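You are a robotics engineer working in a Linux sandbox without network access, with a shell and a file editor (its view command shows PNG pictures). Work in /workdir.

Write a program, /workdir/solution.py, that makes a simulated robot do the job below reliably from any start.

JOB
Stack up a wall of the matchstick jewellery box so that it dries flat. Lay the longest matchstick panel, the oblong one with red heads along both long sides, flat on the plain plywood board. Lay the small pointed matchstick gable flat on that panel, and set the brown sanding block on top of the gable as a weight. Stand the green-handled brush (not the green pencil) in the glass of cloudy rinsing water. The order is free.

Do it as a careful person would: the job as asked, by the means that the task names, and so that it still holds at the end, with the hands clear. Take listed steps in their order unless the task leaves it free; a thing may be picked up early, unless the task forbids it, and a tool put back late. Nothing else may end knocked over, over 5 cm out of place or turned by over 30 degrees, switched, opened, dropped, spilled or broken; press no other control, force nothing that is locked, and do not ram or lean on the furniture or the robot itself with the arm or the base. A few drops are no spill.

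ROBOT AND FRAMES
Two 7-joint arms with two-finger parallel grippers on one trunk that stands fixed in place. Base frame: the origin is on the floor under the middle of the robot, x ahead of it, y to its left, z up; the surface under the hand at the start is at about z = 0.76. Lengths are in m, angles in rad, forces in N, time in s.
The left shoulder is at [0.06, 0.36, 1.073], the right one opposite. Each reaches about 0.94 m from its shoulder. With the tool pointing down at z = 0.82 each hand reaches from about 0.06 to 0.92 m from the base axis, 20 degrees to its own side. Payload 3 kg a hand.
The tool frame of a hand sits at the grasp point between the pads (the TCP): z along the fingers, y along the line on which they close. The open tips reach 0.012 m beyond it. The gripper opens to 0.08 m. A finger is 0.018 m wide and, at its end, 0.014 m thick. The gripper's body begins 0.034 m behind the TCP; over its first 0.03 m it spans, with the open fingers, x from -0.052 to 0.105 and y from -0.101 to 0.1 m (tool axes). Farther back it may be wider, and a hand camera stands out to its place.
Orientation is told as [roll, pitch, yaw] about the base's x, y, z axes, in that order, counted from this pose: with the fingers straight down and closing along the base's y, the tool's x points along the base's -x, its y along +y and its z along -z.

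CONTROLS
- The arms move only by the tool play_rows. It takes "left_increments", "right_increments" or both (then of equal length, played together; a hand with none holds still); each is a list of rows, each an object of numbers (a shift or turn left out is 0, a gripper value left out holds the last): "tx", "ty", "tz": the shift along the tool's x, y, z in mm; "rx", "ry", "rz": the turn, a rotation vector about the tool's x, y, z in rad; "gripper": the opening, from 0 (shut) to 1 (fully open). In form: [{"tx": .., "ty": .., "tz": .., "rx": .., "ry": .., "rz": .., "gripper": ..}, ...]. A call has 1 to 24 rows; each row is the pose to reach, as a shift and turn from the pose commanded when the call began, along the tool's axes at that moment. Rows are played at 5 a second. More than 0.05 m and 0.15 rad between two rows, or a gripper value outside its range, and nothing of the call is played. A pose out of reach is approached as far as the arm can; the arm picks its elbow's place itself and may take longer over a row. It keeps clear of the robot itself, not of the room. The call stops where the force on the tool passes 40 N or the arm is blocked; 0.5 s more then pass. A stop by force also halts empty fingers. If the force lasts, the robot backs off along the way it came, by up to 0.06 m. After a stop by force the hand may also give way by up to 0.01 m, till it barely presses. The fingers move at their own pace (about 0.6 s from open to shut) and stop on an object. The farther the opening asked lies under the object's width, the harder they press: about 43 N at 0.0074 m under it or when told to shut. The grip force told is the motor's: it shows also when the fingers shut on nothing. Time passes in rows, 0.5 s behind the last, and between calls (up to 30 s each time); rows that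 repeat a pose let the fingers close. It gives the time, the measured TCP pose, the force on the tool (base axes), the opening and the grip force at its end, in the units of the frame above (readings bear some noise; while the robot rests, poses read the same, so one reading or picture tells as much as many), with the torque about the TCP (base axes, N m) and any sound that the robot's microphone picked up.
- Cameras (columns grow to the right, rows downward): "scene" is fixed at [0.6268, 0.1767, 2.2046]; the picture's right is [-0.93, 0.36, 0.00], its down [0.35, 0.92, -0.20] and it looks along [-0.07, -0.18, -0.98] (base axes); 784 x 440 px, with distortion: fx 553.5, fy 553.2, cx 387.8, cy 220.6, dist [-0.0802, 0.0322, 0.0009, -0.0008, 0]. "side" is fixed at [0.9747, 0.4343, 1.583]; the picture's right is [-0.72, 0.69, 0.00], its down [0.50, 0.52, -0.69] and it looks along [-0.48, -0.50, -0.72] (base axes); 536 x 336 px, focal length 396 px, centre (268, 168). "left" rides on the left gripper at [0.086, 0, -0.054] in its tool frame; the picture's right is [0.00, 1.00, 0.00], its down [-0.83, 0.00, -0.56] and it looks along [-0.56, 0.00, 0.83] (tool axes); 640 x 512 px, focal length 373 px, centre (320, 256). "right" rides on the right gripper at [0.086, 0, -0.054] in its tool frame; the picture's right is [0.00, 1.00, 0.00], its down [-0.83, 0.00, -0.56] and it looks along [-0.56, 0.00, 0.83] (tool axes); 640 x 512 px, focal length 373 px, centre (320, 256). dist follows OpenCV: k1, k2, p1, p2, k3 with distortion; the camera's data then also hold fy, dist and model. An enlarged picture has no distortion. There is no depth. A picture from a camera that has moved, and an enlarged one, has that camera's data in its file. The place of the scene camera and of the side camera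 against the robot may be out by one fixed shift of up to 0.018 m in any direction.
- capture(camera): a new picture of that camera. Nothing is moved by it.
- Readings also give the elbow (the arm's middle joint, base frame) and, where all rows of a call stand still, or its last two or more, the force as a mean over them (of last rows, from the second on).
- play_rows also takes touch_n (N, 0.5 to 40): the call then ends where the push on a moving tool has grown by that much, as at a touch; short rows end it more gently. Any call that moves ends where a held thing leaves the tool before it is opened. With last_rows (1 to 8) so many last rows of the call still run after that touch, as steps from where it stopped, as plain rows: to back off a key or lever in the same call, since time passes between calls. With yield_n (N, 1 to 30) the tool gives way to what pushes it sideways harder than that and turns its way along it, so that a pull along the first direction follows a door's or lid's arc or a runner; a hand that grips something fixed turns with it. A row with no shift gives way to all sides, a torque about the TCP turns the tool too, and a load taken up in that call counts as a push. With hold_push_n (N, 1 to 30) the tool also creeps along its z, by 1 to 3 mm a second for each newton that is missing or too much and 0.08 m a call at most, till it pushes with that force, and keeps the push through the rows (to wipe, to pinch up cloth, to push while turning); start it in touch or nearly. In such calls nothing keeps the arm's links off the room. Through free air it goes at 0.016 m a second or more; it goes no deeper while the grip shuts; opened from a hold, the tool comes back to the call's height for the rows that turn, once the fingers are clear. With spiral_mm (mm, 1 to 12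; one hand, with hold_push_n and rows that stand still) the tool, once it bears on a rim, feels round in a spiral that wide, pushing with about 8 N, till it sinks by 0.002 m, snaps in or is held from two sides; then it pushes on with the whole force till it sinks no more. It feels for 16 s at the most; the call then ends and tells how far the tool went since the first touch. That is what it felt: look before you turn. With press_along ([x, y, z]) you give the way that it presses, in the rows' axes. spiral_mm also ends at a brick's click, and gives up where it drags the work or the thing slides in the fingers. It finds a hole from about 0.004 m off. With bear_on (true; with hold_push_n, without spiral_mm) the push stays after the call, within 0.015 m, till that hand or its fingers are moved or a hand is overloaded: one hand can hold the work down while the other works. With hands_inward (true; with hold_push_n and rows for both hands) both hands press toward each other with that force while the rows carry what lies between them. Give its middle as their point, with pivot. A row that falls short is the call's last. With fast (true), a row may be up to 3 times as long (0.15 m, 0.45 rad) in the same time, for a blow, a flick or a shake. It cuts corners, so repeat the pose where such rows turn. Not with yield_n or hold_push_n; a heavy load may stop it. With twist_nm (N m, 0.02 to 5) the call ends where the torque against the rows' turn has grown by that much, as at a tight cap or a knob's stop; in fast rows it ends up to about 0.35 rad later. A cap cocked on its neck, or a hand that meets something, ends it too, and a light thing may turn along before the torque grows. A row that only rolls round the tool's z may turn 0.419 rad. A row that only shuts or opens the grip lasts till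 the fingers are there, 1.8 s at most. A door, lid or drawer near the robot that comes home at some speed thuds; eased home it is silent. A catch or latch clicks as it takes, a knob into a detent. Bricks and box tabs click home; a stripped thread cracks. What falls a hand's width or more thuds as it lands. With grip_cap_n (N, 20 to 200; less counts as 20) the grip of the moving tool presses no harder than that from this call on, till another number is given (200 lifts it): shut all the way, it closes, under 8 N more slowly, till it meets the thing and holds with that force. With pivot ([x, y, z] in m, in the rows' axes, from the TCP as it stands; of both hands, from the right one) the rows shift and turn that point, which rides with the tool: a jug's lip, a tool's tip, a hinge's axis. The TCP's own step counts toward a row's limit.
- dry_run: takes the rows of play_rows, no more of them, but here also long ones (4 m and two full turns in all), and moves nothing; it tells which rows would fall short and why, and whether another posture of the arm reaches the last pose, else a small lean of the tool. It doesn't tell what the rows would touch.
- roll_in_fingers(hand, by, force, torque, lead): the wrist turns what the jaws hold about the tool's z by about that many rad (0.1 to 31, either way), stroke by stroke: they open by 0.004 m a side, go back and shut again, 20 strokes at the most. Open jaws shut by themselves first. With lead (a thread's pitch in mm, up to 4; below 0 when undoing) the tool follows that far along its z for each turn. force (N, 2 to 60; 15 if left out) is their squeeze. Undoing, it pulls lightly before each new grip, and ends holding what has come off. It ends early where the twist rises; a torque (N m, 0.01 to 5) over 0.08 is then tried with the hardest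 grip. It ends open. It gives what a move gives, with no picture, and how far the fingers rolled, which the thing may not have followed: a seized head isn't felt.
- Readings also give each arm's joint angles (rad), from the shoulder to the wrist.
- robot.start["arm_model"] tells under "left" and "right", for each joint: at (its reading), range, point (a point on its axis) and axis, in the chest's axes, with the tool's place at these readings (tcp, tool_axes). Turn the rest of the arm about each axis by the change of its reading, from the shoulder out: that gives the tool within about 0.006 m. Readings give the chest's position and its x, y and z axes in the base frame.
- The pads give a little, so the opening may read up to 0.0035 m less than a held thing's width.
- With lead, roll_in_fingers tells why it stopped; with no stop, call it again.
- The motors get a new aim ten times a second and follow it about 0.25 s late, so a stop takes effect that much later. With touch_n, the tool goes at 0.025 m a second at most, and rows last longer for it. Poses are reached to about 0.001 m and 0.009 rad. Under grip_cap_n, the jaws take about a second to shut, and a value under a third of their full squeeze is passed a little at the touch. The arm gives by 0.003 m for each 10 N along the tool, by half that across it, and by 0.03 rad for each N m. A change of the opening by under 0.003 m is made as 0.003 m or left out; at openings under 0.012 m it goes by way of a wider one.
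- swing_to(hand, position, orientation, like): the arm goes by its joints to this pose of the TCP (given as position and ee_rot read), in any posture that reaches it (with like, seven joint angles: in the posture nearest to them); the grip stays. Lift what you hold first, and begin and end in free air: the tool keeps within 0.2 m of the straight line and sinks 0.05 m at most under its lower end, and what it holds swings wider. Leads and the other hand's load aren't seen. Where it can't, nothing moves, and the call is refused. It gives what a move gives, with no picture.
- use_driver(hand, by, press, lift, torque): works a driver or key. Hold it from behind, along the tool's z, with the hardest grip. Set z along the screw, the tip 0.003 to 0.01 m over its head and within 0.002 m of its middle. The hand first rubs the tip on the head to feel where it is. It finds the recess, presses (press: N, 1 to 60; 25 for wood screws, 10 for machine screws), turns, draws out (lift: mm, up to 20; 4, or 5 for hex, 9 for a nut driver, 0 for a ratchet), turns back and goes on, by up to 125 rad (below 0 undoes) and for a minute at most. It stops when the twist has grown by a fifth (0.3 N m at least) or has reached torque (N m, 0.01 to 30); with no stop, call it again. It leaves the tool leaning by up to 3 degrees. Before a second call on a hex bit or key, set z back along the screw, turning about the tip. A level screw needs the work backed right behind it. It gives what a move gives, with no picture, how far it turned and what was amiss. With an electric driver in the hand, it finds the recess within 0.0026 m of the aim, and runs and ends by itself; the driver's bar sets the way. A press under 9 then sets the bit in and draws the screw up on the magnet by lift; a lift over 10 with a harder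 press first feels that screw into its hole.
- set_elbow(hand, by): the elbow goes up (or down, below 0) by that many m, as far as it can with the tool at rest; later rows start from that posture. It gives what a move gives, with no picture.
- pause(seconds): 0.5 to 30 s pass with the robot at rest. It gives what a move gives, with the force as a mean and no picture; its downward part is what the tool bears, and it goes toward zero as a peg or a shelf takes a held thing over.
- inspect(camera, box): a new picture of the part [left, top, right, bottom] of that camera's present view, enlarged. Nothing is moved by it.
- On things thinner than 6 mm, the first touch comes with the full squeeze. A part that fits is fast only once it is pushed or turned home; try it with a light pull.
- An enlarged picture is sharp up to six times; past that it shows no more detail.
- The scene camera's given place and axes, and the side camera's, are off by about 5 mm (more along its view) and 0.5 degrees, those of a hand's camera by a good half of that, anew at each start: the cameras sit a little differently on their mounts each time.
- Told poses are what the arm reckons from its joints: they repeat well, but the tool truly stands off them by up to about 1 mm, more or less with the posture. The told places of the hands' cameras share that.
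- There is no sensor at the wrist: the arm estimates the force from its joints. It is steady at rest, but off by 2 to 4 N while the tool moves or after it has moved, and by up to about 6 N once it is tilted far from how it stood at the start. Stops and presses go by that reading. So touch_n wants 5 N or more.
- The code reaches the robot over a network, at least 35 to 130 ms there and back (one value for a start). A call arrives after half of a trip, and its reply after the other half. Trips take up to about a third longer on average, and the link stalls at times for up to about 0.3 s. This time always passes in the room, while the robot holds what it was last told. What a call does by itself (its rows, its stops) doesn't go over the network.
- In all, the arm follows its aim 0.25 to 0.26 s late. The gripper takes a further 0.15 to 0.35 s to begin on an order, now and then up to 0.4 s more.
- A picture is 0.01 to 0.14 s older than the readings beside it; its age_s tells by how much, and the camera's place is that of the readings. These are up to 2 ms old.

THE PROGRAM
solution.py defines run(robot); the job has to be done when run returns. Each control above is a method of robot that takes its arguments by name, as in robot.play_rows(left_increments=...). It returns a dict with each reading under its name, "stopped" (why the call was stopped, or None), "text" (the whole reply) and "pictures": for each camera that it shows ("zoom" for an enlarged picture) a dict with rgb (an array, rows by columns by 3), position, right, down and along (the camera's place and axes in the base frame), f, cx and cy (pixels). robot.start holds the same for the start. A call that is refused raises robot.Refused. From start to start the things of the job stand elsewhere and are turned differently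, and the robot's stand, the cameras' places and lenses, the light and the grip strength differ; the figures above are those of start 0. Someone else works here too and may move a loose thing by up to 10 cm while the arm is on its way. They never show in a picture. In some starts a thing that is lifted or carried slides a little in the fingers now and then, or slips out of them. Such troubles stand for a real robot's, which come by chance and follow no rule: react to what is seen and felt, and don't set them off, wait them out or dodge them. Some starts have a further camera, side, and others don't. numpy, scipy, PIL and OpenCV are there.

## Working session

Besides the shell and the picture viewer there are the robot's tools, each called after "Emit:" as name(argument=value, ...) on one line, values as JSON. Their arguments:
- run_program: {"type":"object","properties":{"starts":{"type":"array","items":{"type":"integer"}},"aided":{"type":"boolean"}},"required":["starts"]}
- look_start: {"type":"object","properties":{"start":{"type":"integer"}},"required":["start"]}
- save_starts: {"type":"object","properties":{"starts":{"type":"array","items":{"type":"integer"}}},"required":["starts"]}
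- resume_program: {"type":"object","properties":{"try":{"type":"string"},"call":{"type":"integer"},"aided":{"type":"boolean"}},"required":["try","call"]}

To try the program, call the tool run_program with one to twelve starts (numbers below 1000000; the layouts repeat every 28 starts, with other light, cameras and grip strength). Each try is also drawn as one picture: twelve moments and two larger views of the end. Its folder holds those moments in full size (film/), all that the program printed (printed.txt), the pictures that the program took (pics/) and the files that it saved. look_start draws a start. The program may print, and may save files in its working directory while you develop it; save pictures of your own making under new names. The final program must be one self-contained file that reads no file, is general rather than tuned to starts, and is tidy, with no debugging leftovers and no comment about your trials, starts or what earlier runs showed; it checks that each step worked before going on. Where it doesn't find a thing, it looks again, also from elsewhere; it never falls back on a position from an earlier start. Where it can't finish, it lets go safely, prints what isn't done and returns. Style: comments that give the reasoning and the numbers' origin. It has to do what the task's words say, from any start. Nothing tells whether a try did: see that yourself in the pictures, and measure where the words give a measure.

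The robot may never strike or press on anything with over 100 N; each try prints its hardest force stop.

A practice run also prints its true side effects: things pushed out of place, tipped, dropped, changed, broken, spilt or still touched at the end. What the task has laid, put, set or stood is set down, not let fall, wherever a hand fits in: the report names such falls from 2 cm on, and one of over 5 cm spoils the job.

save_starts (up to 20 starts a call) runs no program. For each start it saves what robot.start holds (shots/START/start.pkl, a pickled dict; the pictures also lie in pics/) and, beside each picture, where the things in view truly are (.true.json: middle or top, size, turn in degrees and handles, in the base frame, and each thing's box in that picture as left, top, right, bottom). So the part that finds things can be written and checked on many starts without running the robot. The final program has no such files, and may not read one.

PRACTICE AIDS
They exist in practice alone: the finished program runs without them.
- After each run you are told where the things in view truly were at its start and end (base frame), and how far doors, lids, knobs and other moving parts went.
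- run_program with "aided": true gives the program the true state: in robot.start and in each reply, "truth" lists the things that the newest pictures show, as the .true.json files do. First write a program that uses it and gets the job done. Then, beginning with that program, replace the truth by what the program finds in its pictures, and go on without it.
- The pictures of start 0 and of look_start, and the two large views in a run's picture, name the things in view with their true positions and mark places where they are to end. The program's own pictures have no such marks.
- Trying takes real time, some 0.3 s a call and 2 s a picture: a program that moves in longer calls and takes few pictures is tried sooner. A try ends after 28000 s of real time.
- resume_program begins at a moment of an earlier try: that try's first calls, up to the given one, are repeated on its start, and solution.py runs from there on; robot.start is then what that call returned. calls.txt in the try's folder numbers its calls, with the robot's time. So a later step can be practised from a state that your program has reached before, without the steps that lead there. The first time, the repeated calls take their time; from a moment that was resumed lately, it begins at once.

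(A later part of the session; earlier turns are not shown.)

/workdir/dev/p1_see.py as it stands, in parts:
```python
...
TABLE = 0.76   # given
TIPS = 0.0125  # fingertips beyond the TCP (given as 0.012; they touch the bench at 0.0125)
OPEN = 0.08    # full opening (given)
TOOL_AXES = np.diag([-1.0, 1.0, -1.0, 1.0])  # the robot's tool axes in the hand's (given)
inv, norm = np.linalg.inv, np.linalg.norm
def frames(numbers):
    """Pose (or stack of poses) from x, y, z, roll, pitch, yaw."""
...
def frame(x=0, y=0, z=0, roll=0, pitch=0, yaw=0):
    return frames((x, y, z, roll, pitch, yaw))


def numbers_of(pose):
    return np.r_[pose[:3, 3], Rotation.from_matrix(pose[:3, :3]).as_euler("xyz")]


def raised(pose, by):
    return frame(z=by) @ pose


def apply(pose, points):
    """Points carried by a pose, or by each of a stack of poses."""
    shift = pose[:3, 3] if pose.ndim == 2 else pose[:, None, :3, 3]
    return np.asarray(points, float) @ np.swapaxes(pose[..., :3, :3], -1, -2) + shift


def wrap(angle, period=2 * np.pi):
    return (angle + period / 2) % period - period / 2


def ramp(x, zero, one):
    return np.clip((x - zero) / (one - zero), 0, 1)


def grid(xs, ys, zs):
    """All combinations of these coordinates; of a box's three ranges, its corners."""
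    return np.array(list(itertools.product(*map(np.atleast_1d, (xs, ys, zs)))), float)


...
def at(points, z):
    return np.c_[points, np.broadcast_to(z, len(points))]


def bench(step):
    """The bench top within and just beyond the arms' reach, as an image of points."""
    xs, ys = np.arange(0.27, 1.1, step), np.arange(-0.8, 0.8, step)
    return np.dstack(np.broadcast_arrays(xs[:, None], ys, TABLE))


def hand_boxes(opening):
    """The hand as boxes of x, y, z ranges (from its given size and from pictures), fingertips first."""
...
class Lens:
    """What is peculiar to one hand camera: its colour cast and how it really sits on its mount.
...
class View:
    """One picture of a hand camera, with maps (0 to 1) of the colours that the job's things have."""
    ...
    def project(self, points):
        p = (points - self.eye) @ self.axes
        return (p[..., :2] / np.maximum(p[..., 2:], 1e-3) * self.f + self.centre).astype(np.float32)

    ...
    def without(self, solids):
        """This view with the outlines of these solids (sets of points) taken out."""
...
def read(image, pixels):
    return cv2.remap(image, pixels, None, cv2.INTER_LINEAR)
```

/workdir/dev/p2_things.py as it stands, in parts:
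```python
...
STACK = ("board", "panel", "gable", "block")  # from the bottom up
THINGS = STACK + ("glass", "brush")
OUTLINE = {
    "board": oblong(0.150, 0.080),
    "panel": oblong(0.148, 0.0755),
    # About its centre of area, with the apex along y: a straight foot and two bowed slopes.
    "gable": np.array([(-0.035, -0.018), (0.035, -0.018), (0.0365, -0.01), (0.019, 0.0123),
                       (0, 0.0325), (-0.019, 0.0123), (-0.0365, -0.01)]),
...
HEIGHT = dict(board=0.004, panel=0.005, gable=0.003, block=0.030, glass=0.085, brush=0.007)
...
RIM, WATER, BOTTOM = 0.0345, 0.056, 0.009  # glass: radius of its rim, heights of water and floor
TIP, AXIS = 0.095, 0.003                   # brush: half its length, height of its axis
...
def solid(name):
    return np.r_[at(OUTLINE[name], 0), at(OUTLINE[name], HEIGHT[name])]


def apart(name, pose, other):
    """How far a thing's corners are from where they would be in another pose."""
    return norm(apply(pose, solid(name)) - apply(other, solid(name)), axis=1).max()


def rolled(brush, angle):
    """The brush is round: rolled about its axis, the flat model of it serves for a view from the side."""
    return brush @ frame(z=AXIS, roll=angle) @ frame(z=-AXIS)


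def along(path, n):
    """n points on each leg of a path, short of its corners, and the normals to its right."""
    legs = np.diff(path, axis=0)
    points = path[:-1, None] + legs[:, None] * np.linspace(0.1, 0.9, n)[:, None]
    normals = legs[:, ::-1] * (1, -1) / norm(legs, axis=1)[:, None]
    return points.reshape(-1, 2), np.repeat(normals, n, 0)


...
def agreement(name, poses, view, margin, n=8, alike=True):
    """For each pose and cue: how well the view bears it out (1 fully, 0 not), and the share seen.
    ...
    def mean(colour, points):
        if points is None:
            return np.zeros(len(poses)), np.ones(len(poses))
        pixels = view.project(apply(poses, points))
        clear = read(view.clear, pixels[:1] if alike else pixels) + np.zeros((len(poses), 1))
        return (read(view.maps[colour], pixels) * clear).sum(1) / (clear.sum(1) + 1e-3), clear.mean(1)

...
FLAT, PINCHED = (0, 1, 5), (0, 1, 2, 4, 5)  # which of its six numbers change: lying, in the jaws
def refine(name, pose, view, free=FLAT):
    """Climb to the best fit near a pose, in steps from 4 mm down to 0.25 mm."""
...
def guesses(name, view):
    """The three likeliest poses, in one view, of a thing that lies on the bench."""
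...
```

```bash
cd /workdir/dev; cat > p3_room.py <<'E'
# ----------------------------------------------------------------------------------------------
# Room to move in. Obstacles are clouds of points; the hand and its load are boxes.
# ----------------------------------------------------------------------------------------------
def clutter(views, known):
    """Points that fill everything on the bench but the `known` solids.

    A point is free if any view sees bare bench through it. Whatever no view frees counts as
    solid, so things tend to come out higher than they are.
    """
    maps = []
    for view in views:
        view = view.without(known)
        busy = (view.busy * view.clear).astype(np.uint8)
        for outline in cv2.findContours(busy, cv2.RETR_EXTERNAL, cv2.CHAIN_APPROX_SIMPLE)[0]:
            cv2.drawContours(busy, [outline], 0, 1, -1)  # white things only show by their outline
        busy = cv2.erode(busy, np.ones((3, 3), np.uint8))  # grain shows some pixels beyond an edge
        maps.append((view, np.dstack([busy, 1 - busy]) * view.clear[..., None]))
    cells, standing, points = bench(0.003), 1, []
    for level in (0.003, 0.008, *np.arange(0.016, 0.2, 0.01)):
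        seen = np.max([read(both, view.project(cells + (0, 0, level))) for view, both in maps], 0)
        standing = (standing * (seen[..., 0] > 0.5) * (seen[..., 1] < 0.5)).astype(np.uint8)
        standing &= cv2.dilate(cv2.erode(standing, np.ones((2, 2), np.uint8)), np.ones((3, 3), np.uint8))  # no mere lines
        points.append(cells[standing > 0] + (0, 0, level))
    return np.concatenate(points)


def shell(name):
    """Points on a thing's sides and top; the glass is open."""
    outline = OUTLINE[name]
    edge = np.r_[outline, along(np.r_[outline, outline[:1]], 96 // len(outline))[0]]
    levels = np.linspace(0, HEIGHT[name], round(HEIGHT[name] / 0.006) + 2)[1:]
    top = [] if name == "glass" else [at(edge * share, HEIGHT[name]) for share in (0.25, 0.5, 0.75)]
    return np.concatenate([at(edge, z) for z in levels] + top)


def gaps(points, pose, boxes):
    """For each box, the distance to the nearest point; negative if that lies inside it."""
    points = points[(abs(points - pose[:3, 3]) < 0.2).all(1)]
    local = (points - pose[:3, 3]) @ pose[:3, :3]
    out = np.maximum(boxes[:, None, :, 0] - local, local - boxes[:, None, :, 1])
    return (norm(np.maximum(out, 0), axis=2) + np.minimum(out.max(2), 0)).min(1, initial=1)


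def crowding(points, hand, opening):
    """A cost that grows as the hand comes within 8 mm (fingers) or 22 mm (the rest) of anything."""
    boxes = hand_boxes(opening)
    gap = gaps(points, hand, boxes)
    over_bench = min(apply(hand, grid(*box))[:, 2].min() for box in boxes[4:]) - TABLE
    short = np.maximum(0, 1 - np.r_[gap[:4] / 0.008, gap[4:] / 0.022, over_bench / 0.022])
    return 3 * (short[:4].max() ** 2) + 6 * (short[4:] ** 2).sum()


# ----------------------------------------------------------------------------------------------
# Ways to hold the things and to put them down, each with a cost: 0 is the plainest way.
# ----------------------------------------------------------------------------------------------
# Every thing is pinched along its own y: width there, opening to come down with, squeeze in N.
# The glued matches get the lightest squeeze there is.
Pinch = collections.namedtuple("Pinch", "width opening force")
PINCH = dict(panel=Pinch(0.0747, OPEN, 20), gable=Pinch(0.0505, 0.066, 20),
             block=Pinch(0.062, OPEN, 30), brush=Pinch(0.005, 0.02, 40))


def grips(name):
    """Poses of the hand in the thing's frame. Thin things are taken with the tips on the bench."""
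    shifts = dict(panel=np.arange(-5, 6), gable=[0], block=np.arange(-2, 3), brush=np.arange(-7, -3))[name]
    tilts = dict(block=(0, 0.15, -0.15, 0.3), brush=(0, -0.15, 0.15, 0.3, 0.45)).get(name, (0, 0.08, -0.08, 0.16, -0.16))
    for facing, shift, tilt in itertools.product((1, -1), np.multiply(shifts, 0.01), tilts):
        y = OUTLINE[name][:, 1]
        z = 0.02 if name == "block" else TIPS * np.cos(tilt) + 0.009 * abs(np.sin(tilt))
        # Held 20 mm off its middle, the panel leaves the camera a view of the board. The brush is
        # held so far up that the hand stays over the glass.
        best = dict(panel=-0.02 * facing, brush=-0.055).get(name, 0)
        cost = 25 * abs(shift - best) + (3 if name in ("block", "brush") else 7) * abs(tilt)
        yield cost, frame(shift, (y.min() + y.max()) / 2, z, 0, tilt, 0 if facing > 0 else np.pi)


LEAN = np.radians(28)  # the glass's bore stops the brush at 36 degrees; this leaves 7 mm to the rim


def in_glass(glass, heading, height=BOTTOM + 0.004, lean=LEAN):
    """The brush with its tip at this height. As it comes down, the tip nears the far wall."""
    out = np.interp(height, (BOTTOM, HEIGHT["glass"]), (0.039 * np.tan(lean), 0))
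    tip = frame(*glass[:3, 3], yaw=heading) @ frame(out, 0, height, pitch=np.pi / 2 - lean)
    return tip @ frame(-TIP, 0, -AXIS)


def goals(name, things):
    """Poses in which the job wants a thing."""
    if name == "brush":  # leaning along x, the other hand can watch it from the side
        return [(1.5 * abs(np.sin(heading)), in_glass(things["glass"], heading))
                for heading in np.arange(24) * np.pi / 12 if abs(np.sin(heading)) < 0.9]
    under = STACK[STACK.index(name) - 1]
    top = things[under] @ frame(z=HEIGHT[under])
    if name == "panel":
        return [(0, top @ frame(yaw=yaw)) for yaw in (0, np.pi)]
    # The gable is best in line with the panel, and 4 mm off its middle: then it is clear of the
    # heads. The block goes over the gable's centre of area, where it is steadiest.
    return [(0 if step % 6 == 0 else 0.7, top @ frame(yaw=step * np.pi / 6) @ frame(y=-0.004 * (name == "gable")))
            for step in range(12)]


def free_spots(points):
    """Poses on bare bench, midway between the arms, for a thing that has to be set aside."""
    spots = grid(np.arange(0.44, 0.7, 0.03), np.arange(-0.24, 0.25, 0.03), TABLE)
    room = np.array([norm(points[:, :2] - spot[:2], axis=1).min() for spot in spots])
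    costs = 40 * np.maximum(0, 0.11 - room) + 4 * norm(spots[:, :2] - (0.55, 0), axis=1)
    return [(costs[k], frame(*spots[k], yaw=yaw)) for k in np.argsort(costs)[:2] for yaw in np.arange(6) * np.pi / 3]


E
cat > p4_arm.py <<'E'
# ----------------------------------------------------------------------------------------------
# One arm
# ----------------------------------------------------------------------------------------------
class Trouble(Exception):
    """A step did not turn out as it should."""


class Arm:
    HIGH = 0.98  # an empty hand travels at this height, over the standing brush (0.94)

    def __init__(self, robot, name, side):
        self.robot, self.name, self.side = robot, name, side
        self.shoulder = np.array([0.06, 0.36 * side, 1.073])  # given
        self.rest = frame(0.45, 0.56 * side, 1.15, pitch=0.45)
        self.lens = None
        self.update(robot.start)

    def update(self, reply):
        self.pose = frames([*reply[self.name + "_position"], *reply[self.name + "_ee_rot"]])
        self.opening = reply[self.name + "_opening"]

    def numbers(self, pose):
        """A pose's six numbers, with the yaw counted so that the wrist never turns through its stop."""
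        numbers = numbers_of(pose)
        middle = np.arctan2(*(numbers[1::-1] - self.shoulder[1::-1])) - self.side * np.pi / 4
        numbers[5] = middle + wrap(numbers[5] - middle)
        return numbers

    def strain(self, pose):
        """A cost for nearing the ends of the arm's reach; infinite beyond them.

        From robot.start["arm_model"]: the wrist lies 0.206 m up the tool and 0.088 m towards the
        shoulder, at most 0.72 m from it; it rolls 2.86 rad either way from 45 degrees inward.
        """
        x, y, z = (apply(pose, (0, 0, 0.206)) - self.shoulder) @ pose[:3, :3]
        stretch = np.hypot(np.hypot(x, y) - 0.088, z)
        roll = abs(wrap(np.arctan2(-y, x) + self.side * np.pi / 4))
        if stretch > 0.72 or roll > 2.8:
            return np.inf
        return 3 * ramp(stretch, 0.68, 0.72) ** 2 + 2 * ramp(stretch, 0.32, 0.22) + 2 * ramp(roll, 2.2, 2.8) + 0.1 * roll

    def path(self, poses, step, turn):
        """Poses along straight legs through the given ones, at most a step and a turn apart."""
        legs = []
        for start, end in itertools.pairwise(map(self.numbers, poses)):
            n = int(max(norm(end[:3] - start[:3]) / step, norm(end[3:] - start[3:]) / turn)) + 1
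            legs.append(np.linspace(start, end, n + 1)[1:])
        return frames(np.concatenate(legs))

    def rows(self, poses, opening=None):
        rows = []
        for pose in poses:
            change = TOOL_AXES @ inv(self.pose) @ pose @ TOOL_AXES
            values = np.r_[change[:3, 3] * 1000, Rotation.from_matrix(change[:3, :3]).as_rotvec()]
            rows.append(dict(zip(("tx", "ty", "tz", "rx", "ry", "rz"), values.tolist())))
            if opening is not None:
                rows[-1]["gripper"] = min(1.0, float(opening / OPEN))
        return {self.name + "_increments": rows}

    def reaches(self, poses):
        try:
            reply = self.robot.dry_run(**self.rows(self.path([self.pose, *poses], 0.4, 1.0)))
        except self.robot.Refused:
            return False
        return "fall short" not in reply["text"]

    def play(self, poses, opening=None, **options):
        """Play these poses as rows. Gives the reason why the call stopped early, if it did."""
        try:
            reply = self.robot.play_rows(**self.rows(poses, opening), **options)
        except self.robot.Refused as refusal:
            raise Trouble(f"the {self.name} arm refuses a move: {refusal}")
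        self.update(reply)
        return reply["stopped"]

    def move(self, goal, opening=None, pace=1.0, **options):
        """Go straight to a pose, starting and ending gently."""
        start, end = self.numbers(self.pose), self.numbers(goal)
        # Easing peaks at 1.5 times the mean speed; a row may take 0.05 m and 0.15 rad.
        count = 1.5 * max(norm(end[:3] - start[:3]) / 0.044, abs(end[3:] - start[3:]).sum() / 0.13) / pace + 1
        calls = int(count / 22) + 1
        t = np.linspace(0, 1, int(count / calls) + 2)[1:]
        for call in range(calls):
            shares = (call + np.r_[t * t * (3 - 2 * t), 1]) / calls
            stopped = self.play(frames(start + shares[:, None] * (end - start)), opening, **options)
            if stopped:
                raise Trouble(f"the {self.name} arm was stopped: {stopped}")
        if norm(self.pose[:3, 3] - goal[:3, 3]) > 0.008 or norm(self.pose[:3, :3] - goal[:3, :3]) > 0.08:
            raise Trouble(f"the {self.name} arm does not get where it should")

    def over(self, pose):
        return raised(pose, max(0, self.HIGH - pose[2, 3]))

    def travel(self, goal, opening=None):
        """Take the empty hand up, across and down."""
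        if self.pose[2, 3] < self.HIGH - 0.01:
            self.move(self.over(self.pose))
        if goal[2, 3] < self.HIGH:
            self.move(self.over(goal), opening)
        self.move(goal, opening)

    def park(self):
        if norm(self.pose - self.rest) > 0.03:
            self.travel(self.rest, OPEN)

    def feel_down(self, depth):
        """Sink by up to this much, in 2 mm rows, until something is touched. Tells whether it was."""
        poses = self.path([self.pose, raised(self.pose, -depth)], 0.002, 1)
        return any(self.play(poses[k:k + 24], touch_n=5) for k in range(0, len(poses), 24))

    def jaws(self, opening, **options):
        self.play([self.pose] * 7, opening, **options)  # a capped grip takes about a second

    def picture(self):
        return self.robot.capture(camera=self.name)["pictures"][self.name], self.pose, self.opening

    def view(self):
        return View(*self.picture(), self.lens)


E
cat > p5_job.py <<'E'
# ----------------------------------------------------------------------------------------------
# The job
# ----------------------------------------------------------------------------------------------
Plan = collections.namedtuple("Plan", "cost name arm grip goal")
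# Where each hand takes its survey pictures: x, y to its own side, z, pitch. At a pitch of 0.6 the
# camera looks straight down. If something is not found, the second set looks from elsewhere.
SURVEYS = (((0.45, 0.56, 1.15, 0.45), (0.68, 0.42, 1.15, 0.3), (0.66, 0.14, 1.15, 0.25), (0.48, 0.14, 1.15, 0.45)),
           ((0.45, 0.4, 1.06, 0.6), (0.64, 0.54, 1.1, 0.45), (0.72, 0.28, 1.06, 0.3), (0.66, 0.02, 1.06, 0.2),
            (0.5, 0.03, 1.06, 0.6)))
WORDS = dict(panel="the long panel is not on the board", gable="the gable is not on the panel",
             block="the sanding block is not on the gable", brush="the brush does not stand in the glass")


class Job:
    def __init__(self, robot):
        self.arms = [Arm(robot, "right", -1), Arm(robot, "left", 1)]
        self.things = {}                 # name: pose, as last seen
        self.clutter = np.zeros((0, 3))  # everything else
        self.failed = []                 # plans that have gone wrong
        self.held = None                 # the plan in hand, its grip kept up to date

    # ---- seeing ------------------------------------------------------------------------------
    def solids(self, names):
        return [apply(self.things[name], solid(name)) for name in names]

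    def lies_on(self, pose, under):
        """Whether the middle of a pose is over that thing."""
        middle = apply(inv(self.things[under]), pose[:3, 3])[:2]
        return cv2.pointPolygonTest(OUTLINE[under].astype(np.float32), middle.tolist(), False) > 0

    def settled(self, name, pose):
        """The pose, at the height of whatever lies under its middle."""
        below = STACK[:STACK.index(name)] if name in STACK else ()
        tops = [self.things[n][2, 3] + HEIGHT[n] for n in below if n in self.things and self.lies_on(pose, n)]
        return raised(pose, max(tops, default=TABLE) - pose[2, 3])

    def fit(self, name, pose, view, free=FLAT):
        """Refine a pose in a view from which all higher things are taken out."""
        top = apply(pose, solid(name))[:, 2].max()
        higher = [s for s in self.solids(set(self.things) - {name}) if s[:, 2].max() > top]
        return refine(name, pose, view.without(higher), (0, 1) if name == "glass" and free == FLAT else free)

    def check(self, name, view, free=FLAT, update=True):
        """Is the thing about where it was thought to be? None if the view does not show the place."""
        pose, fit, seen = self.fit(name, self.things[name], view, free)
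        shown = seen > 0.05
        if not shown[0] or shown.sum() < 2:
            return None
        there = bool(fit[shown].min() > 0.4 and fit[shown].mean() > 0.6)  # a true fit has about 0.9
        if there and update:
            self.things[name] = pose
        return there

    def find(self, name, views):
        """The best fit anywhere. True ones score from 0.5 up, look-alikes under 0.35."""
        best, found = 0.42, None
        for view in views:
            for guess in guesses(name, view):
                pose, fit, seen = self.fit(name, self.settled(name, guess), view)
                score = np.maximum(fit, 0).prod() * seen.mean() ** 2
                if score > best:
                    best, found = score, pose
            if best > 0.85:
                break
        return found

    def find_standing(self, views):
        """The brush, if its green handle leans out of the glass in at least two views."""
        glass = self.things["glass"]
        poses = [in_glass(glass, heading, BOTTOM, lean) for heading in np.radians(np.arange(0, 360, 4))
                 for lean in np.radians((30, 33, 36))]
        near = [v for v in views if read(v.clear, v.project(glass[None, None, :3, 3] + (0, 0, 0.1))).all()]

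        def fits(pose, refined):
            for view in near:
                _, y, z = apply(inv(pose), view.eye)
                facing = rolled(pose, np.arctan2(-y, z))
                if refined:
                    moved, fit, _ = refine("brush", facing, view)
                    yield fit[0] * (apart("brush", moved, facing) < 0.02)
                else:
                    yield agreement("brush", facing[None], view, 0.005)[0][0, 0]

        best = max(poses, key=lambda pose: sum(fits(pose, False)))
        return best if sum(fit > 0.5 for fit in fits(best, True)) >= 2 else None

    def survey(self):
        """Look the whole bench over, and bring what is known of all things up to date."""
        views = []
        for arm in self.arms:
            arm.park()
        for spots in SURVEYS:
            for arm in self.arms:
                pictures = []
                for x, y, z, pitch in spots:
                    arm.move(frame(x, y * arm.side, z, pitch=pitch))
                    pictures.append(arm.picture())
                arm.park()
                arm.lens = arm.lens or Lens([picture for picture, _, _ in pictures])
                views += [View(*picture, arm.lens) for picture in pictures]
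            self.identify(views)
            if len(self.things) == len(THINGS):
                break
        self.clutter = clutter(views, [p + 0.08 * (p - p.mean(0)) for p in self.solids(self.things)])
        for name in ("board", "glass"):  # the others get their close look when they are picked up
            if name in self.things and not self.load(name) and not (name == "glass" and self.done("brush")):
                self.look_at(name)

    def identify(self, views):
        covered = {name: self.load(name) for name in self.things}
        for name in THINGS:
            found = self.find(name, views)
            if found is None and name == "brush" and "glass" in self.things:
                found = self.find_standing(views)
            known = self.things.get(name)
            if found is None:
                # What lies under another thing can't be found, and need not be.
                if known is not None and not covered[name] and not any(self.check(name, v, update=False) for v in views):
                    del self.things[name]
            elif known is None or name == "brush" or norm((found - known)[:3, 3]) > 0.008:
                self.things[name] = found  # else an earlier, closer look has told it better

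    def look_at(self, name):
        """A close look from the nearer hand, with the thing in the middle of the picture."""
        x, y = self.things[name][:2, 3]
        arm = min(self.arms, key=lambda arm: abs(y - arm.shoulder[1]))
        arm.travel(frame(x + 0.02, y, Arm.HIGH, pitch=0.3), OPEN)
        if self.check(name, arm.view()) is False:
            del self.things[name]
        arm.park()

    # ---- judging -----------------------------------------------------------------------------
    def load(self, name):
        """The things that lie on this one, from the top down."""
        above = STACK[:STACK.index(name):-1] if name in STACK else ()
        return [n for n in above if n in self.things and self.things[n][2, 3] > self.things[name][2, 3] + 0.002
                and self.lies_on(self.things[n], name)]

    def done(self, name):
        if name not in self.things:
            return False
        if name == "brush":
            return self.things[name][2, 0] < -0.5  # only in the glass does it point down
        under = STACK[STACK.index(name) - 1]
        if under not in self.things or name not in self.load(under) or not (name == "panel" or self.done(under)):
            return False
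        x, y, _, _, _, yaw = numbers_of(inv(self.things[under]) @ self.things[name])
        if name == "panel":  # it may overhang the board by a few millimetres, no more
            return abs(x) < 0.008 and abs(y) + 0.074 * abs(wrap(yaw, np.pi)) < 0.01
        if name == "gable":
            return abs(x) < 0.02 and abs(y) < 0.01
        return np.hypot(x, y) < 0.01  # the gable's edges are 18 mm from its centre

    def undone(self):
        return [name for name in WORDS if not self.done(name)]

    # ---- planning ----------------------------------------------------------------------------
    def obstacles(self, name):
        """All points that the hand must keep off while it handles this thing."""
        spared = [n for n in self.things if n == name or name in self.load(n)]
        return np.concatenate([self.clutter] + [apply(pose, shell(n)) for n, pose in self.things.items() if n not in spared])

    def plan(self, name, options):
        """The cheapest hand, grip and goal that the arm can really do, or None."""
        points, opening = self.obstacles(name), PINCH[name].opening
        plans = []
        for arm, (cost, grip) in itertools.product(self.arms, grips(name)):
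            take = self.things[name] @ grip
            cost += arm.strain(take)
            cost += 1.5 * sum(p.name == name and p.arm is arm and norm(p.grip - grip) < 0.001 for p in self.failed)
            if np.isfinite(cost):
                cost += crowding(points, take, opening)
                plans += [Plan(cost + extra + arm.strain(goal @ grip), name, arm, grip, goal) for extra, goal in options]
        # Room at the goal is only worked out while a plan can still be among the twelve best.
        best = []
        for plan in sorted(plans, key=lambda plan: plan.cost):
            if not np.isfinite(plan.cost) or len(best) == 12 and plan.cost > best[-1].cost:
                break
            above = points[points[:, 2] > plan.goal[2, 3] + 0.001] if name != "brush" else points
            best.append(plan._replace(cost=plan.cost + crowding(above, plan.goal @ plan.grip, opening)))
            best = sorted(best, key=lambda plan: plan.cost)[:12]
        for plan in best:
            take, put = self.things[name] @ plan.grip, plan.goal @ plan.grip
            if plan.arm.reaches([plan.arm.over(take), take, raised(take, 0.05), raised(put, 0.05), put]):
                return plan
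        return None

    def next_plan(self):
        """The stack goes first, as the standing brush is in the way; unless the lying one is more so."""
        undone = self.undone()
        stack = [name for name in undone if name != "brush"][:1]
        plans = []
        for name in stack + ["brush"] * ("brush" in undone):
            support = "glass" if name == "brush" else STACK[STACK.index(name) - 1]
            if name not in self.things or support not in self.things:
                continue
            in_the_way = [n for n in self.load(name) + self.load(support) if n != name]
            plan = None if in_the_way else self.plan(name, goals(name, self.things))
            if plan is None:  # no hand reaches both places, or something must come off first
                name = (in_the_way + [name])[0]
                plan = self.plan(name, free_spots(self.obstacles(None)))
            if plan is not None:
                plans.append(plan)
                if plan.cost < 3:
                    break
        return min(plans, key=lambda plan: plan.cost, default=None)

    def route(self, goal_poses):
        """Hand poses that carry the held thing through these. It goes low, so a slip is no great fall."""
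        _, name, arm, grip, _ = self.held
        points, boxes = self.obstacles(name), hand_boxes(arm.opening)
        box = np.transpose([solid(name).min(0), solid(name).max(0)])[None]

        def free(hand):
            thing = hand @ inv(grip)
            return (min(gaps(points, hand, boxes).min(), gaps(points, thing, box)[0]) > 0.01
                    and apply(thing, solid(name))[:, 2].min() > TABLE + 0.01 and np.isfinite(arm.strain(hand)))

        for lift in (0.025, 0.04, 0.06, 0.08, 0.11, 0.15, 0.2):
            floor = TABLE + lift + (arm.pose[2, 3] - self.things[name][2, 3])
            start, *ends = [raised(p, max(0, floor - p[2, 3])) for p in [arm.pose] + [g @ grip for g in goal_poses]]
            a, b = arm.numbers(start), arm.numbers(ends[0])
            sideways = np.array([b[1] - a[1], a[0] - b[0], 0, 0, 0, 0]) / (norm(b[:2] - a[:2]) + 1e-6)
            for detour in (0, 0.06, -0.06, 0.13, -0.13):
                middle = (a + b) / 2 + detour * sideways
                middle[2] = max(a[2], b[2])
                way = [start] + [frames(middle)] * bool(detour or abs(a[2] - b[2]) > 0.04) + ends
                if free(start) and all(map(free, arm.path(way, 0.015, 0.12))):
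                    return way
        return [start] + ends

    # ---- doing -------------------------------------------------------------------------------
    def pick(self, plan):
        _, name, arm, grip, _ = plan
        pinch, low = PINCH[name], HEIGHT[name] + 0.014
        for other in self.arms:
            if other is not arm:
                other.park()
        arm.travel(raised(self.things[name] @ grip, 0.12), pinch.opening)
        # Come down only when a look confirms the one before it: someone may be moving the thing.
        for look in range(4):
            before, view = self.things[name], arm.view()
            if not self.check(name, view):
                del self.things[name]
                found = self.find(name, [view])
                if found is not None:
                    self.things[name] = found
                raise Trouble(f"the {name} is no longer where it was")
            shift = apart(name, before, self.things[name])
            if shift > 0.015:
                raise Trouble(f"the {name} has been moved")
            arm.move(raised(self.things[name] @ grip, low), touch_n=8)
            if look and shift < 0.003:
                break
        else:
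            raise Trouble(f"the {name} does not lie still")

        # On the bench, thin things are taken as low as the fingers go; else the height is known.
        take = self.things[name] @ grip
        by_touch = name != "block" and self.things[name][2, 3] < TABLE + 0.002
        arm.feel_down(arm.pose[2, 3] - take[2, 3] + (0.004 if by_touch else -0.0005))
        if arm.pose[2, 3] > take[2, 3] + 0.002:  # a false touch passes at the second go
            arm.feel_down(arm.pose[2, 3] - take[2, 3] + (0.002 if by_touch else -0.0005))
        if arm.pose[2, 3] > take[2, 3] + 0.002:
            raise Trouble(f"a finger has come down on something beside the {name}")
        if by_touch:
            arm.play([raised(arm.pose, 0.0004)])  # so that the fingers close without scraping
        arm.jaws(0, grip_cap_n=pinch.force)
        if abs(arm.opening - pinch.width) > 0.004:
            raise Trouble(f"the jaws have not closed on the {name} as they should")
        self.check(name, arm.view())  # closing has centred it
        self.held = plan._replace(grip=inv(self.things[name]) @ arm.pose)

    def shift(self, hand, **options):
        """Move the loaded hand."""
        _, name, arm, grip, _ = self.held
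        try:
            arm.move(hand, pace=0.7, **options)
        finally:
            self.things[name] = arm.pose @ inv(grip)
        if arm.opening < PINCH[name].width - 0.004:
            raise Trouble(f"the {name} has slipped out of the fingers")

    def regrip(self):
        """Take over the held thing's pose as just seen: it may have slid in the fingers."""
        self.held = self.held._replace(grip=inv(self.things[self.held.name]) @ self.held.arm.pose)

    def lay(self, goal, support=None):
        """Set the held thing down flat; on a support, in the same place on it wherever that is seen."""
        _, name, arm, grip, _ = self.held
        # The load hides what is right under it, so the hand first stops a little short.
        short = dict(panel=0.02, block=0.06).get(name, 0) * bool(support) * (goal @ grip)[:3, 0] * (1, 1, 0)
        *way, across = self.route([frame(*short) @ raised(goal, 0.022), raised(goal, 0.022)])
        for hand in way:
            self.shift(hand)
        for last in (False, True):
            view = arm.view()
            if name != "brush" and self.check(name, view, PINCHED):
                self.regrip()
            if support and not last:
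                before = self.things[support]
                if self.check(support, view) is False:
                    del self.things[support]
                    raise Trouble(f"the {support} is no longer where it was")
                goal = self.things[support] @ inv(before) @ goal
            if not last:
                self.shift(across)
            self.shift(raised(goal @ self.held.grip, 0.008), touch_n=8)
        if not arm.feel_down(arm.pose[2, 3] - (goal @ self.held.grip)[2, 3] + goal[2, 3] - TABLE + 0.008):
            raise Trouble(f"nothing is felt under the {name}")
        self.things[name] = self.settled(name, goal)
        self.let_go()
        if self.check(name, arm.view()) is False:
            del self.things[name]
            raise Trouble(f"the {name} has not stayed where it was put")

    def let_go(self):
        _, name, arm, _, _ = self.held
        arm.jaws(PINCH[name].opening)
        self.held = None
        arm.move(raised(arm.pose, 0.11))

    def stand_brush(self, goal):
        """The hand's own camera looks along the brush, so the other hand watches it from the side."""
        arm, glass = self.held.arm, self.things["glass"]
        heading = np.arctan2(goal[1, 0], goal[0, 0])
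        watcher = next(other for other in self.arms if other is not arm)
        watcher.travel(self.watching(watcher, glass, heading), OPEN)
        stations = [in_glass(glass, heading, height) for height in (0.105, 0.105, 0.065, BOTTOM + 0.004)]
        for hand in self.route(stations[:1]):
            self.shift(hand)
        error = None
        for station in stations[1:]:
            view = watcher.view().without([apply(arm.pose, grid(*box)) for box in hand_boxes(arm.opening)])
            if error is None:  # where the watcher sees the glass tells by how much its camera is out
                upright = frame(*glass[:3, 3], yaw=heading)
                seen, fit, _ = self.fit("glass", upright, view, (0, 2))
                error = (seen - upright)[:3, 3]
                if fit[0] < 0.25 or norm(error) > 0.015:
                    del self.things["glass"]
                    raise Trouble("the glass is no longer where it was")
            view.eye = view.eye - error
            self.follow_brush(view)
            self.shift(station @ self.held.grip, touch_n=6)
        # The brush sinks away from the opening fingers onto the rim; the hand backs off along itself.
        arm.jaws(0.03)
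        self.held = None
        arm.move(arm.pose @ frame(z=0.07))
        standing = self.find_standing([watcher.view(), arm.view()])
        watcher.park()
        if standing is None:
            del self.things["brush"]
            raise Trouble("the brush is not seen in the glass")
        self.things["brush"] = standing

    @staticmethod
    def watching(watcher, glass, heading):
        """A pose from which the camera sees the glass and the air over it, clear of the other arm."""
        yaw = -watcher.side * np.pi / 2 + np.clip(wrap(heading, np.pi), -0.5, 0.5)
        distance = max(0.42, 0.05 - watcher.side * glass[1, 3])
        dip = np.arctan2(0.17, distance)
        camera = frame(*glass[:2, 3], TABLE + 0.3, yaw=yaw) @ frame(-distance, pitch=dip + 0.6 - np.pi / 2)
        return camera @ frame(0.086, 0, -0.054)  # given: the camera's place on the hand

    def follow_brush(self, view):
        """Between the pads the brush can only turn and slide in the plane that the watcher faces."""
        hand = self.held.arm.pose
        side = np.sign(apply(inv(self.things["brush"]), view.eye)[1])
        slips = frames([(x, 0, z, 0, turn, 0) for turn in np.arange(-25, 26) * 0.025
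                        for x in np.arange(-4, 5) * 0.005 for z in (-0.004, 0, 0.004)])
        slips = np.r_[np.eye(4)[None], slips]
        poses = hand @ slips @ inv(hand) @ rolled(self.things["brush"], -side * np.pi / 2)
        score = agreement("brush", poses, view, 0.003)[0] @ (2, 1, 0.5)
        pose, fit, _ = refine("brush", poses[np.argmax(score)], view)
        if fit[0] < 0.4:
            raise Trouble("the brush is not seen in the fingers")
        self.things["brush"] = rolled(pose, side * np.pi / 2)
        self.regrip()

    def recover(self, plan, origin):
        """After trouble: put back what is still held, and get the hand up and clear."""
        arm, name = plan.arm, plan.name
        if self.held and arm.opening >= PINCH[name].width - 0.004:
            try:
                self.lay(origin)
            except Trouble:
                if self.held:
                    arm.feel_down(arm.pose[2, 3] - TABLE)
                    self.let_go()
                self.things.pop(name, None)
        elif self.held:
            self.held = None
            del self.things[name]
        arm.jaws(PINCH[name].opening)

    def work(self):
        looked = False  # whether nothing has been touched since the last survey
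        for _ in range(16):  # four moves, and a few times as many to put things right
            if not looked and (len(self.things) < len(THINGS) or not self.undone()):
                self.survey()
                looked = True
            plan = self.next_plan()
            if plan is None:
                if looked:
                    return
                self.things.pop("brush", None)
                continue
            name, origin, looked = plan.name, self.things[plan.name], False
            try:
                self.pick(plan)
                if plan.goal[2, 3] < TABLE + 0.002:
                    self.lay(plan.goal)
                elif name == "brush":
                    self.stand_brush(plan.goal)
                else:
                    self.lay(plan.goal, STACK[STACK.index(name) - 1])
            except Trouble as trouble:
                print(f"Trying again: {trouble}.")
                self.failed.append(plan)
                self.recover(plan, origin)


def run(robot):
    job = Job(robot)
    try:
        job.work()
        for arm in job.arms:
            arm.park()
    except Trouble as trouble:
        print(f"Giving up: {trouble}.")
    print("Not done: " + "; ".join(WORDS[name] for name in job.undone()) + "." if job.undone() else "All done.")
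E
cat > debug.py <<'E'


# ---- practice-only hooks -----------------------------------------------------------------------
import pickle, time as _time
np.set_printoptions(suppress=True, linewidth=200, precision=3)
_LOG = open("dbg.txt", "w")
_STATE = dict(n=0, truth={}, t=0)
_NM = dict(board=('plywood base', 0), panel=('long matchstick panel', 5.3), gable=('matchstick gable', 12.4 - 90),
           block=('sanding block', 0), brush=('glue brush', 0), glass=('rinsing glass', 0))
_PICS = []
def _p(*a):
    print("%6.1f" % _STATE["t"], *a, file=_LOG, flush=True)
def _f(pose):
    n = numbers_of(pose); return "[%.4f %.4f %.4f | %.1f %.1f %.1f]" % (*n[:3], *np.degrees(n[3:]))
def _wrap(cls, name, before=None, after=None):
    f = getattr(cls, name)
    def g(*a, **k):
        if before: before(*a, **k)
        r = f(*a, **k)
        if after: after(r, *a, **k)
        return r
    setattr(cls, name, g)
def _upd(r, arm, reply):
    _STATE["t"] = reply.get("time", 0); _STATE["F"] = reply.get(arm.name + "_contact_force"); _STATE["g"] = reply.get(arm.name + "_grasp_force")
_wrap(Arm, "update", after=_upd)
def _play(r, arm, poses, opening=None, **o):
    if r or o or (len(poses) == 7 and norm(poses[0] - poses[-1]) == 0):
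        _p("  play", arm.name, _f(arm.pose), "op %.4f" % arm.opening, _STATE["g"], _STATE["F"], o, (r or "")[:160])
_wrap(Arm, "play", after=_play)
def _picture(arm):
    reply = arm.robot.capture(camera=arm.name); pic = reply["pictures"][arm.name]
    _STATE["n"] += 1
    for t in reply.get("truth") or []: _STATE["truth"][t["name"]] = t
    _PICS.append(dict(pic={**pic, "rgb": cv2.imencode(".png", pic["rgb"])[1]}, pose=arm.pose, opening=arm.opening, hand=arm.name, truth=dict(_STATE["truth"]), things=dict(_STATE["job"].things)))
    _p("  picture", _STATE["n"] - 1, arm.name, _f(arm.pose))
    return pic, arm.pose, arm.opening
Arm.picture = _picture
def _tr(name):
    t = _STATE["truth"].get(_NM[name][0])
    return "" if not t else "true %s yaw %.0f tilt %s" % (t["centre"], t["yaw"] + _NM[name][1], t.get("tilt"))
_fit = Job.fit
def _fit2(job, name, pose, view, free=FLAT):
    r = _fit(job, name, pose, view, free); _STATE["fit"] = (pose, r)
    if free == (0, 2): _p("  glass from the side", (r[0] - pose)[:3, 3] * 1000, r[1], r[2])
    return r
Job.fit = _fit2
def _chk(r, job, name, view, free=FLAT, update=True):
    old, (pose, fit, seen) = _STATE["fit"]
    d = numbers_of(inv(old) @ pose)
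    if update: _p("  check", name, r, _f(pose), "d", np.r_[d[:3] * 1000, np.degrees(d[3:])].round(1), fit.round(2), seen.round(2), _tr(name))
_wrap(Job, "check", after=_chk)
_wrap(Job, "find", after=lambda r, job, name, views: _p("  find", name, None if r is None else _f(r), _tr(name)))
_wrap(Job, "find_standing", after=lambda r, job, views: _p("  find_standing", None if r is None else _f(r), _tr("brush")))
_wrap(Job, "plan", after=lambda r, job, name, o: _p("PLAN", name, None if r is None else "%.2f %s grip %s goal %s" % (r.cost, r.arm.name, _f(r.grip), _f(r.goal))))
_wrap(Job, "route", after=lambda r, job, g: _p("  route", *[_f(p) for p in r]))
_wrap(Job, "regrip", after=lambda r, job: _p("  grip", _f(job.held.grip), _tr(job.held.name) if job.held.name == "brush" else "", _f(job.things[job.held.name]) if job.held.name == "brush" else ""))
_wrap(Job, "pick", after=lambda r, job, plan: _p("  grip", _f(job.held.grip)))
_wrap(Job, "survey", before=lambda job: _p("SURVEY"), after=lambda r, job: _p("  undone", job.undone(), "clutter", len(job.clutter), [a.lens.shift.round(4) for a in job.arms]))
_wrap(Arm, "reaches", after=lambda r, arm, poses: None if r else _p("  not reached", arm.name, _f(poses[1]), _f(poses[-1])))
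_wrap(Job, "__init__", after=lambda r, job, robot: _STATE.update(job=job))
def _trouble(self, *a):
    Exception.__init__(self, *a); _p("TROUBLE", *a)
Trouble.__init__ = _trouble
_run = run
def run(robot):
    try:
        _run(robot)
    finally:
        _p("END cpu %.0f" % _time.process_time())
        pickle.dump(dict(pics=_PICS, clutter=_STATE["job"].clutter.astype(np.float32)), open("log.pkl", "wb"))
E
cat > build.sh <<'E'
#!/bin/bash
cd /workdir/dev; cat p1_see.py p2_things.py p3_room.py p4_arm.py p5_job.py > core.py
if [ "$1" = final ]; then cp core.py ../solution.py; else cat core.py debug.py > ../solution.py; fi
python -c "import ast;ast.parse(open('../solution.py').read())"; python -V; wc -l core.py
E
chmod +x build.sh; ./build.sh
```

```text
Python 3.13.15
1049 core.py
```

Emit:
run_program(starts=[0], aided=true)

```text
start 0: the program ran to its end; ended at 425 s after 264 calls; force stops 0; side effects: none; picture: runs/006_start0/film.png
truly, at the start (base frame, m): long matchstick panel middle [0.75, 0.119, 0.763], turned -163.0 degrees; plywood base middle [0.545, -0.114, 0.762], turned -170.0 degrees; matchstick gable middle [0.777, -0.21, 0.762], turned 29.0 degrees; sanding block middle [0.393, 0.294, 0.775], turned -26.0 degrees; glue brush middle [0.678, -0.462, 0.764], turned -21.0 degrees; water glass top [0.41, -0.252, 0.769], turned 19.0 degrees; rinsing glass middle [0.41, -0.252, 0.803], turned 19.0 degrees; match middle [0.656, 0.274, 0.761], turned -43.0 degrees; match middle [0.63, 0.29, 0.761], turned -71.0 degrees; match middle [0.616, 0.301, 0.761], turned -66.0 degrees; match middle [0.626, 0.306, 0.764], turned 33.0 degrees; match middle [0.687, 0.274, 0.761], turned -114.0 degrees; match middle [0.674, 0.289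, 0.761], turned 106.0 degrees; match middle [0.678, 0.296, 0.764], turned 84.0 degrees; match middle [0.636, 0.323, 0.764], turned 7.0 degrees; match middle [0.636, 0.318, 0.761], turned 113.0 degrees
truly, at the end (base frame, m): long matchstick panel middle [0.546, -0.112, 0.767], turned -175.0 degrees; plywood base middle [0.546, -0.114, 0.762], turned -170.0 degrees; matchstick gable middle [0.541, -0.112, 0.771], turned -96.0 degrees; sanding block middle [0.545, -0.107, 0.787], turned -171.0 degrees; glue brush middle [0.382, -0.25, 0.846], turned -4.0 degrees; water glass top [0.41, -0.252, 0.769], turned 19.0 degrees; spray bottle trigger middle [0.776, -0.657, 0.985], turned to -0.0 degrees (shut 0.0, open 20.0); matchbox middle [0.635, 0.53, 0.767], turned -96.0 degrees; green matchbox tray middle [0.635, 0.53, 0.764], slid to 0.0 (shut 0.0, open 0.04); matchbox middle [0.645, 0.445, 0.767], turned 8.0 degrees; sponge middle [0.665, -0.675, 0.776]; blue matchbox tray middle [0.645, 0.445, 0.764], slid to 0.0 (shut 0.0, open 0.04)
truly, parts that move: spray bottle trigger turns from 0 (shut) to 20 (open) degrees: -0 at the start, -0 to -0 on the way, -0 at the end; blue matchbox tray slides from 0 (shut) to 40 (open) mm: 0 at the start, 0 to 0 on the way, 0 at the end; desk fan vanes turns from 0 (shut) to 180 (open) degrees: 0 at the start, 0 to 0 on the way, 0 at the end; press wheel turns from 0 (shut) to 1440 (open) degrees: 0 at the start, 0 to 0 on the way, 0 at the end; tweezer leg turns from 0 (shut) to 4 (open) degrees: -0 at the start, -0 to -0 on the way, -0 at the end; green matchbox tray slides from 0 (shut) to 40 (open) mm: 0 at the start, 0 to 0 on the way, 0 at the end; purple matchbox tray slides from 0 (shut) to 40 (open) mm: 0 at the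 start, 0 to 0 on the way, 0 at the end; lamp switch turns from -8 (shut) to 8 (open) degrees: 8 at the start, 8 to 8 on the way, 8 at the end
Trying again: the panel is no longer where it was.
Trying again: the brush is no longer where it was.
Trying again: the brush does not lie still.
All done.
```

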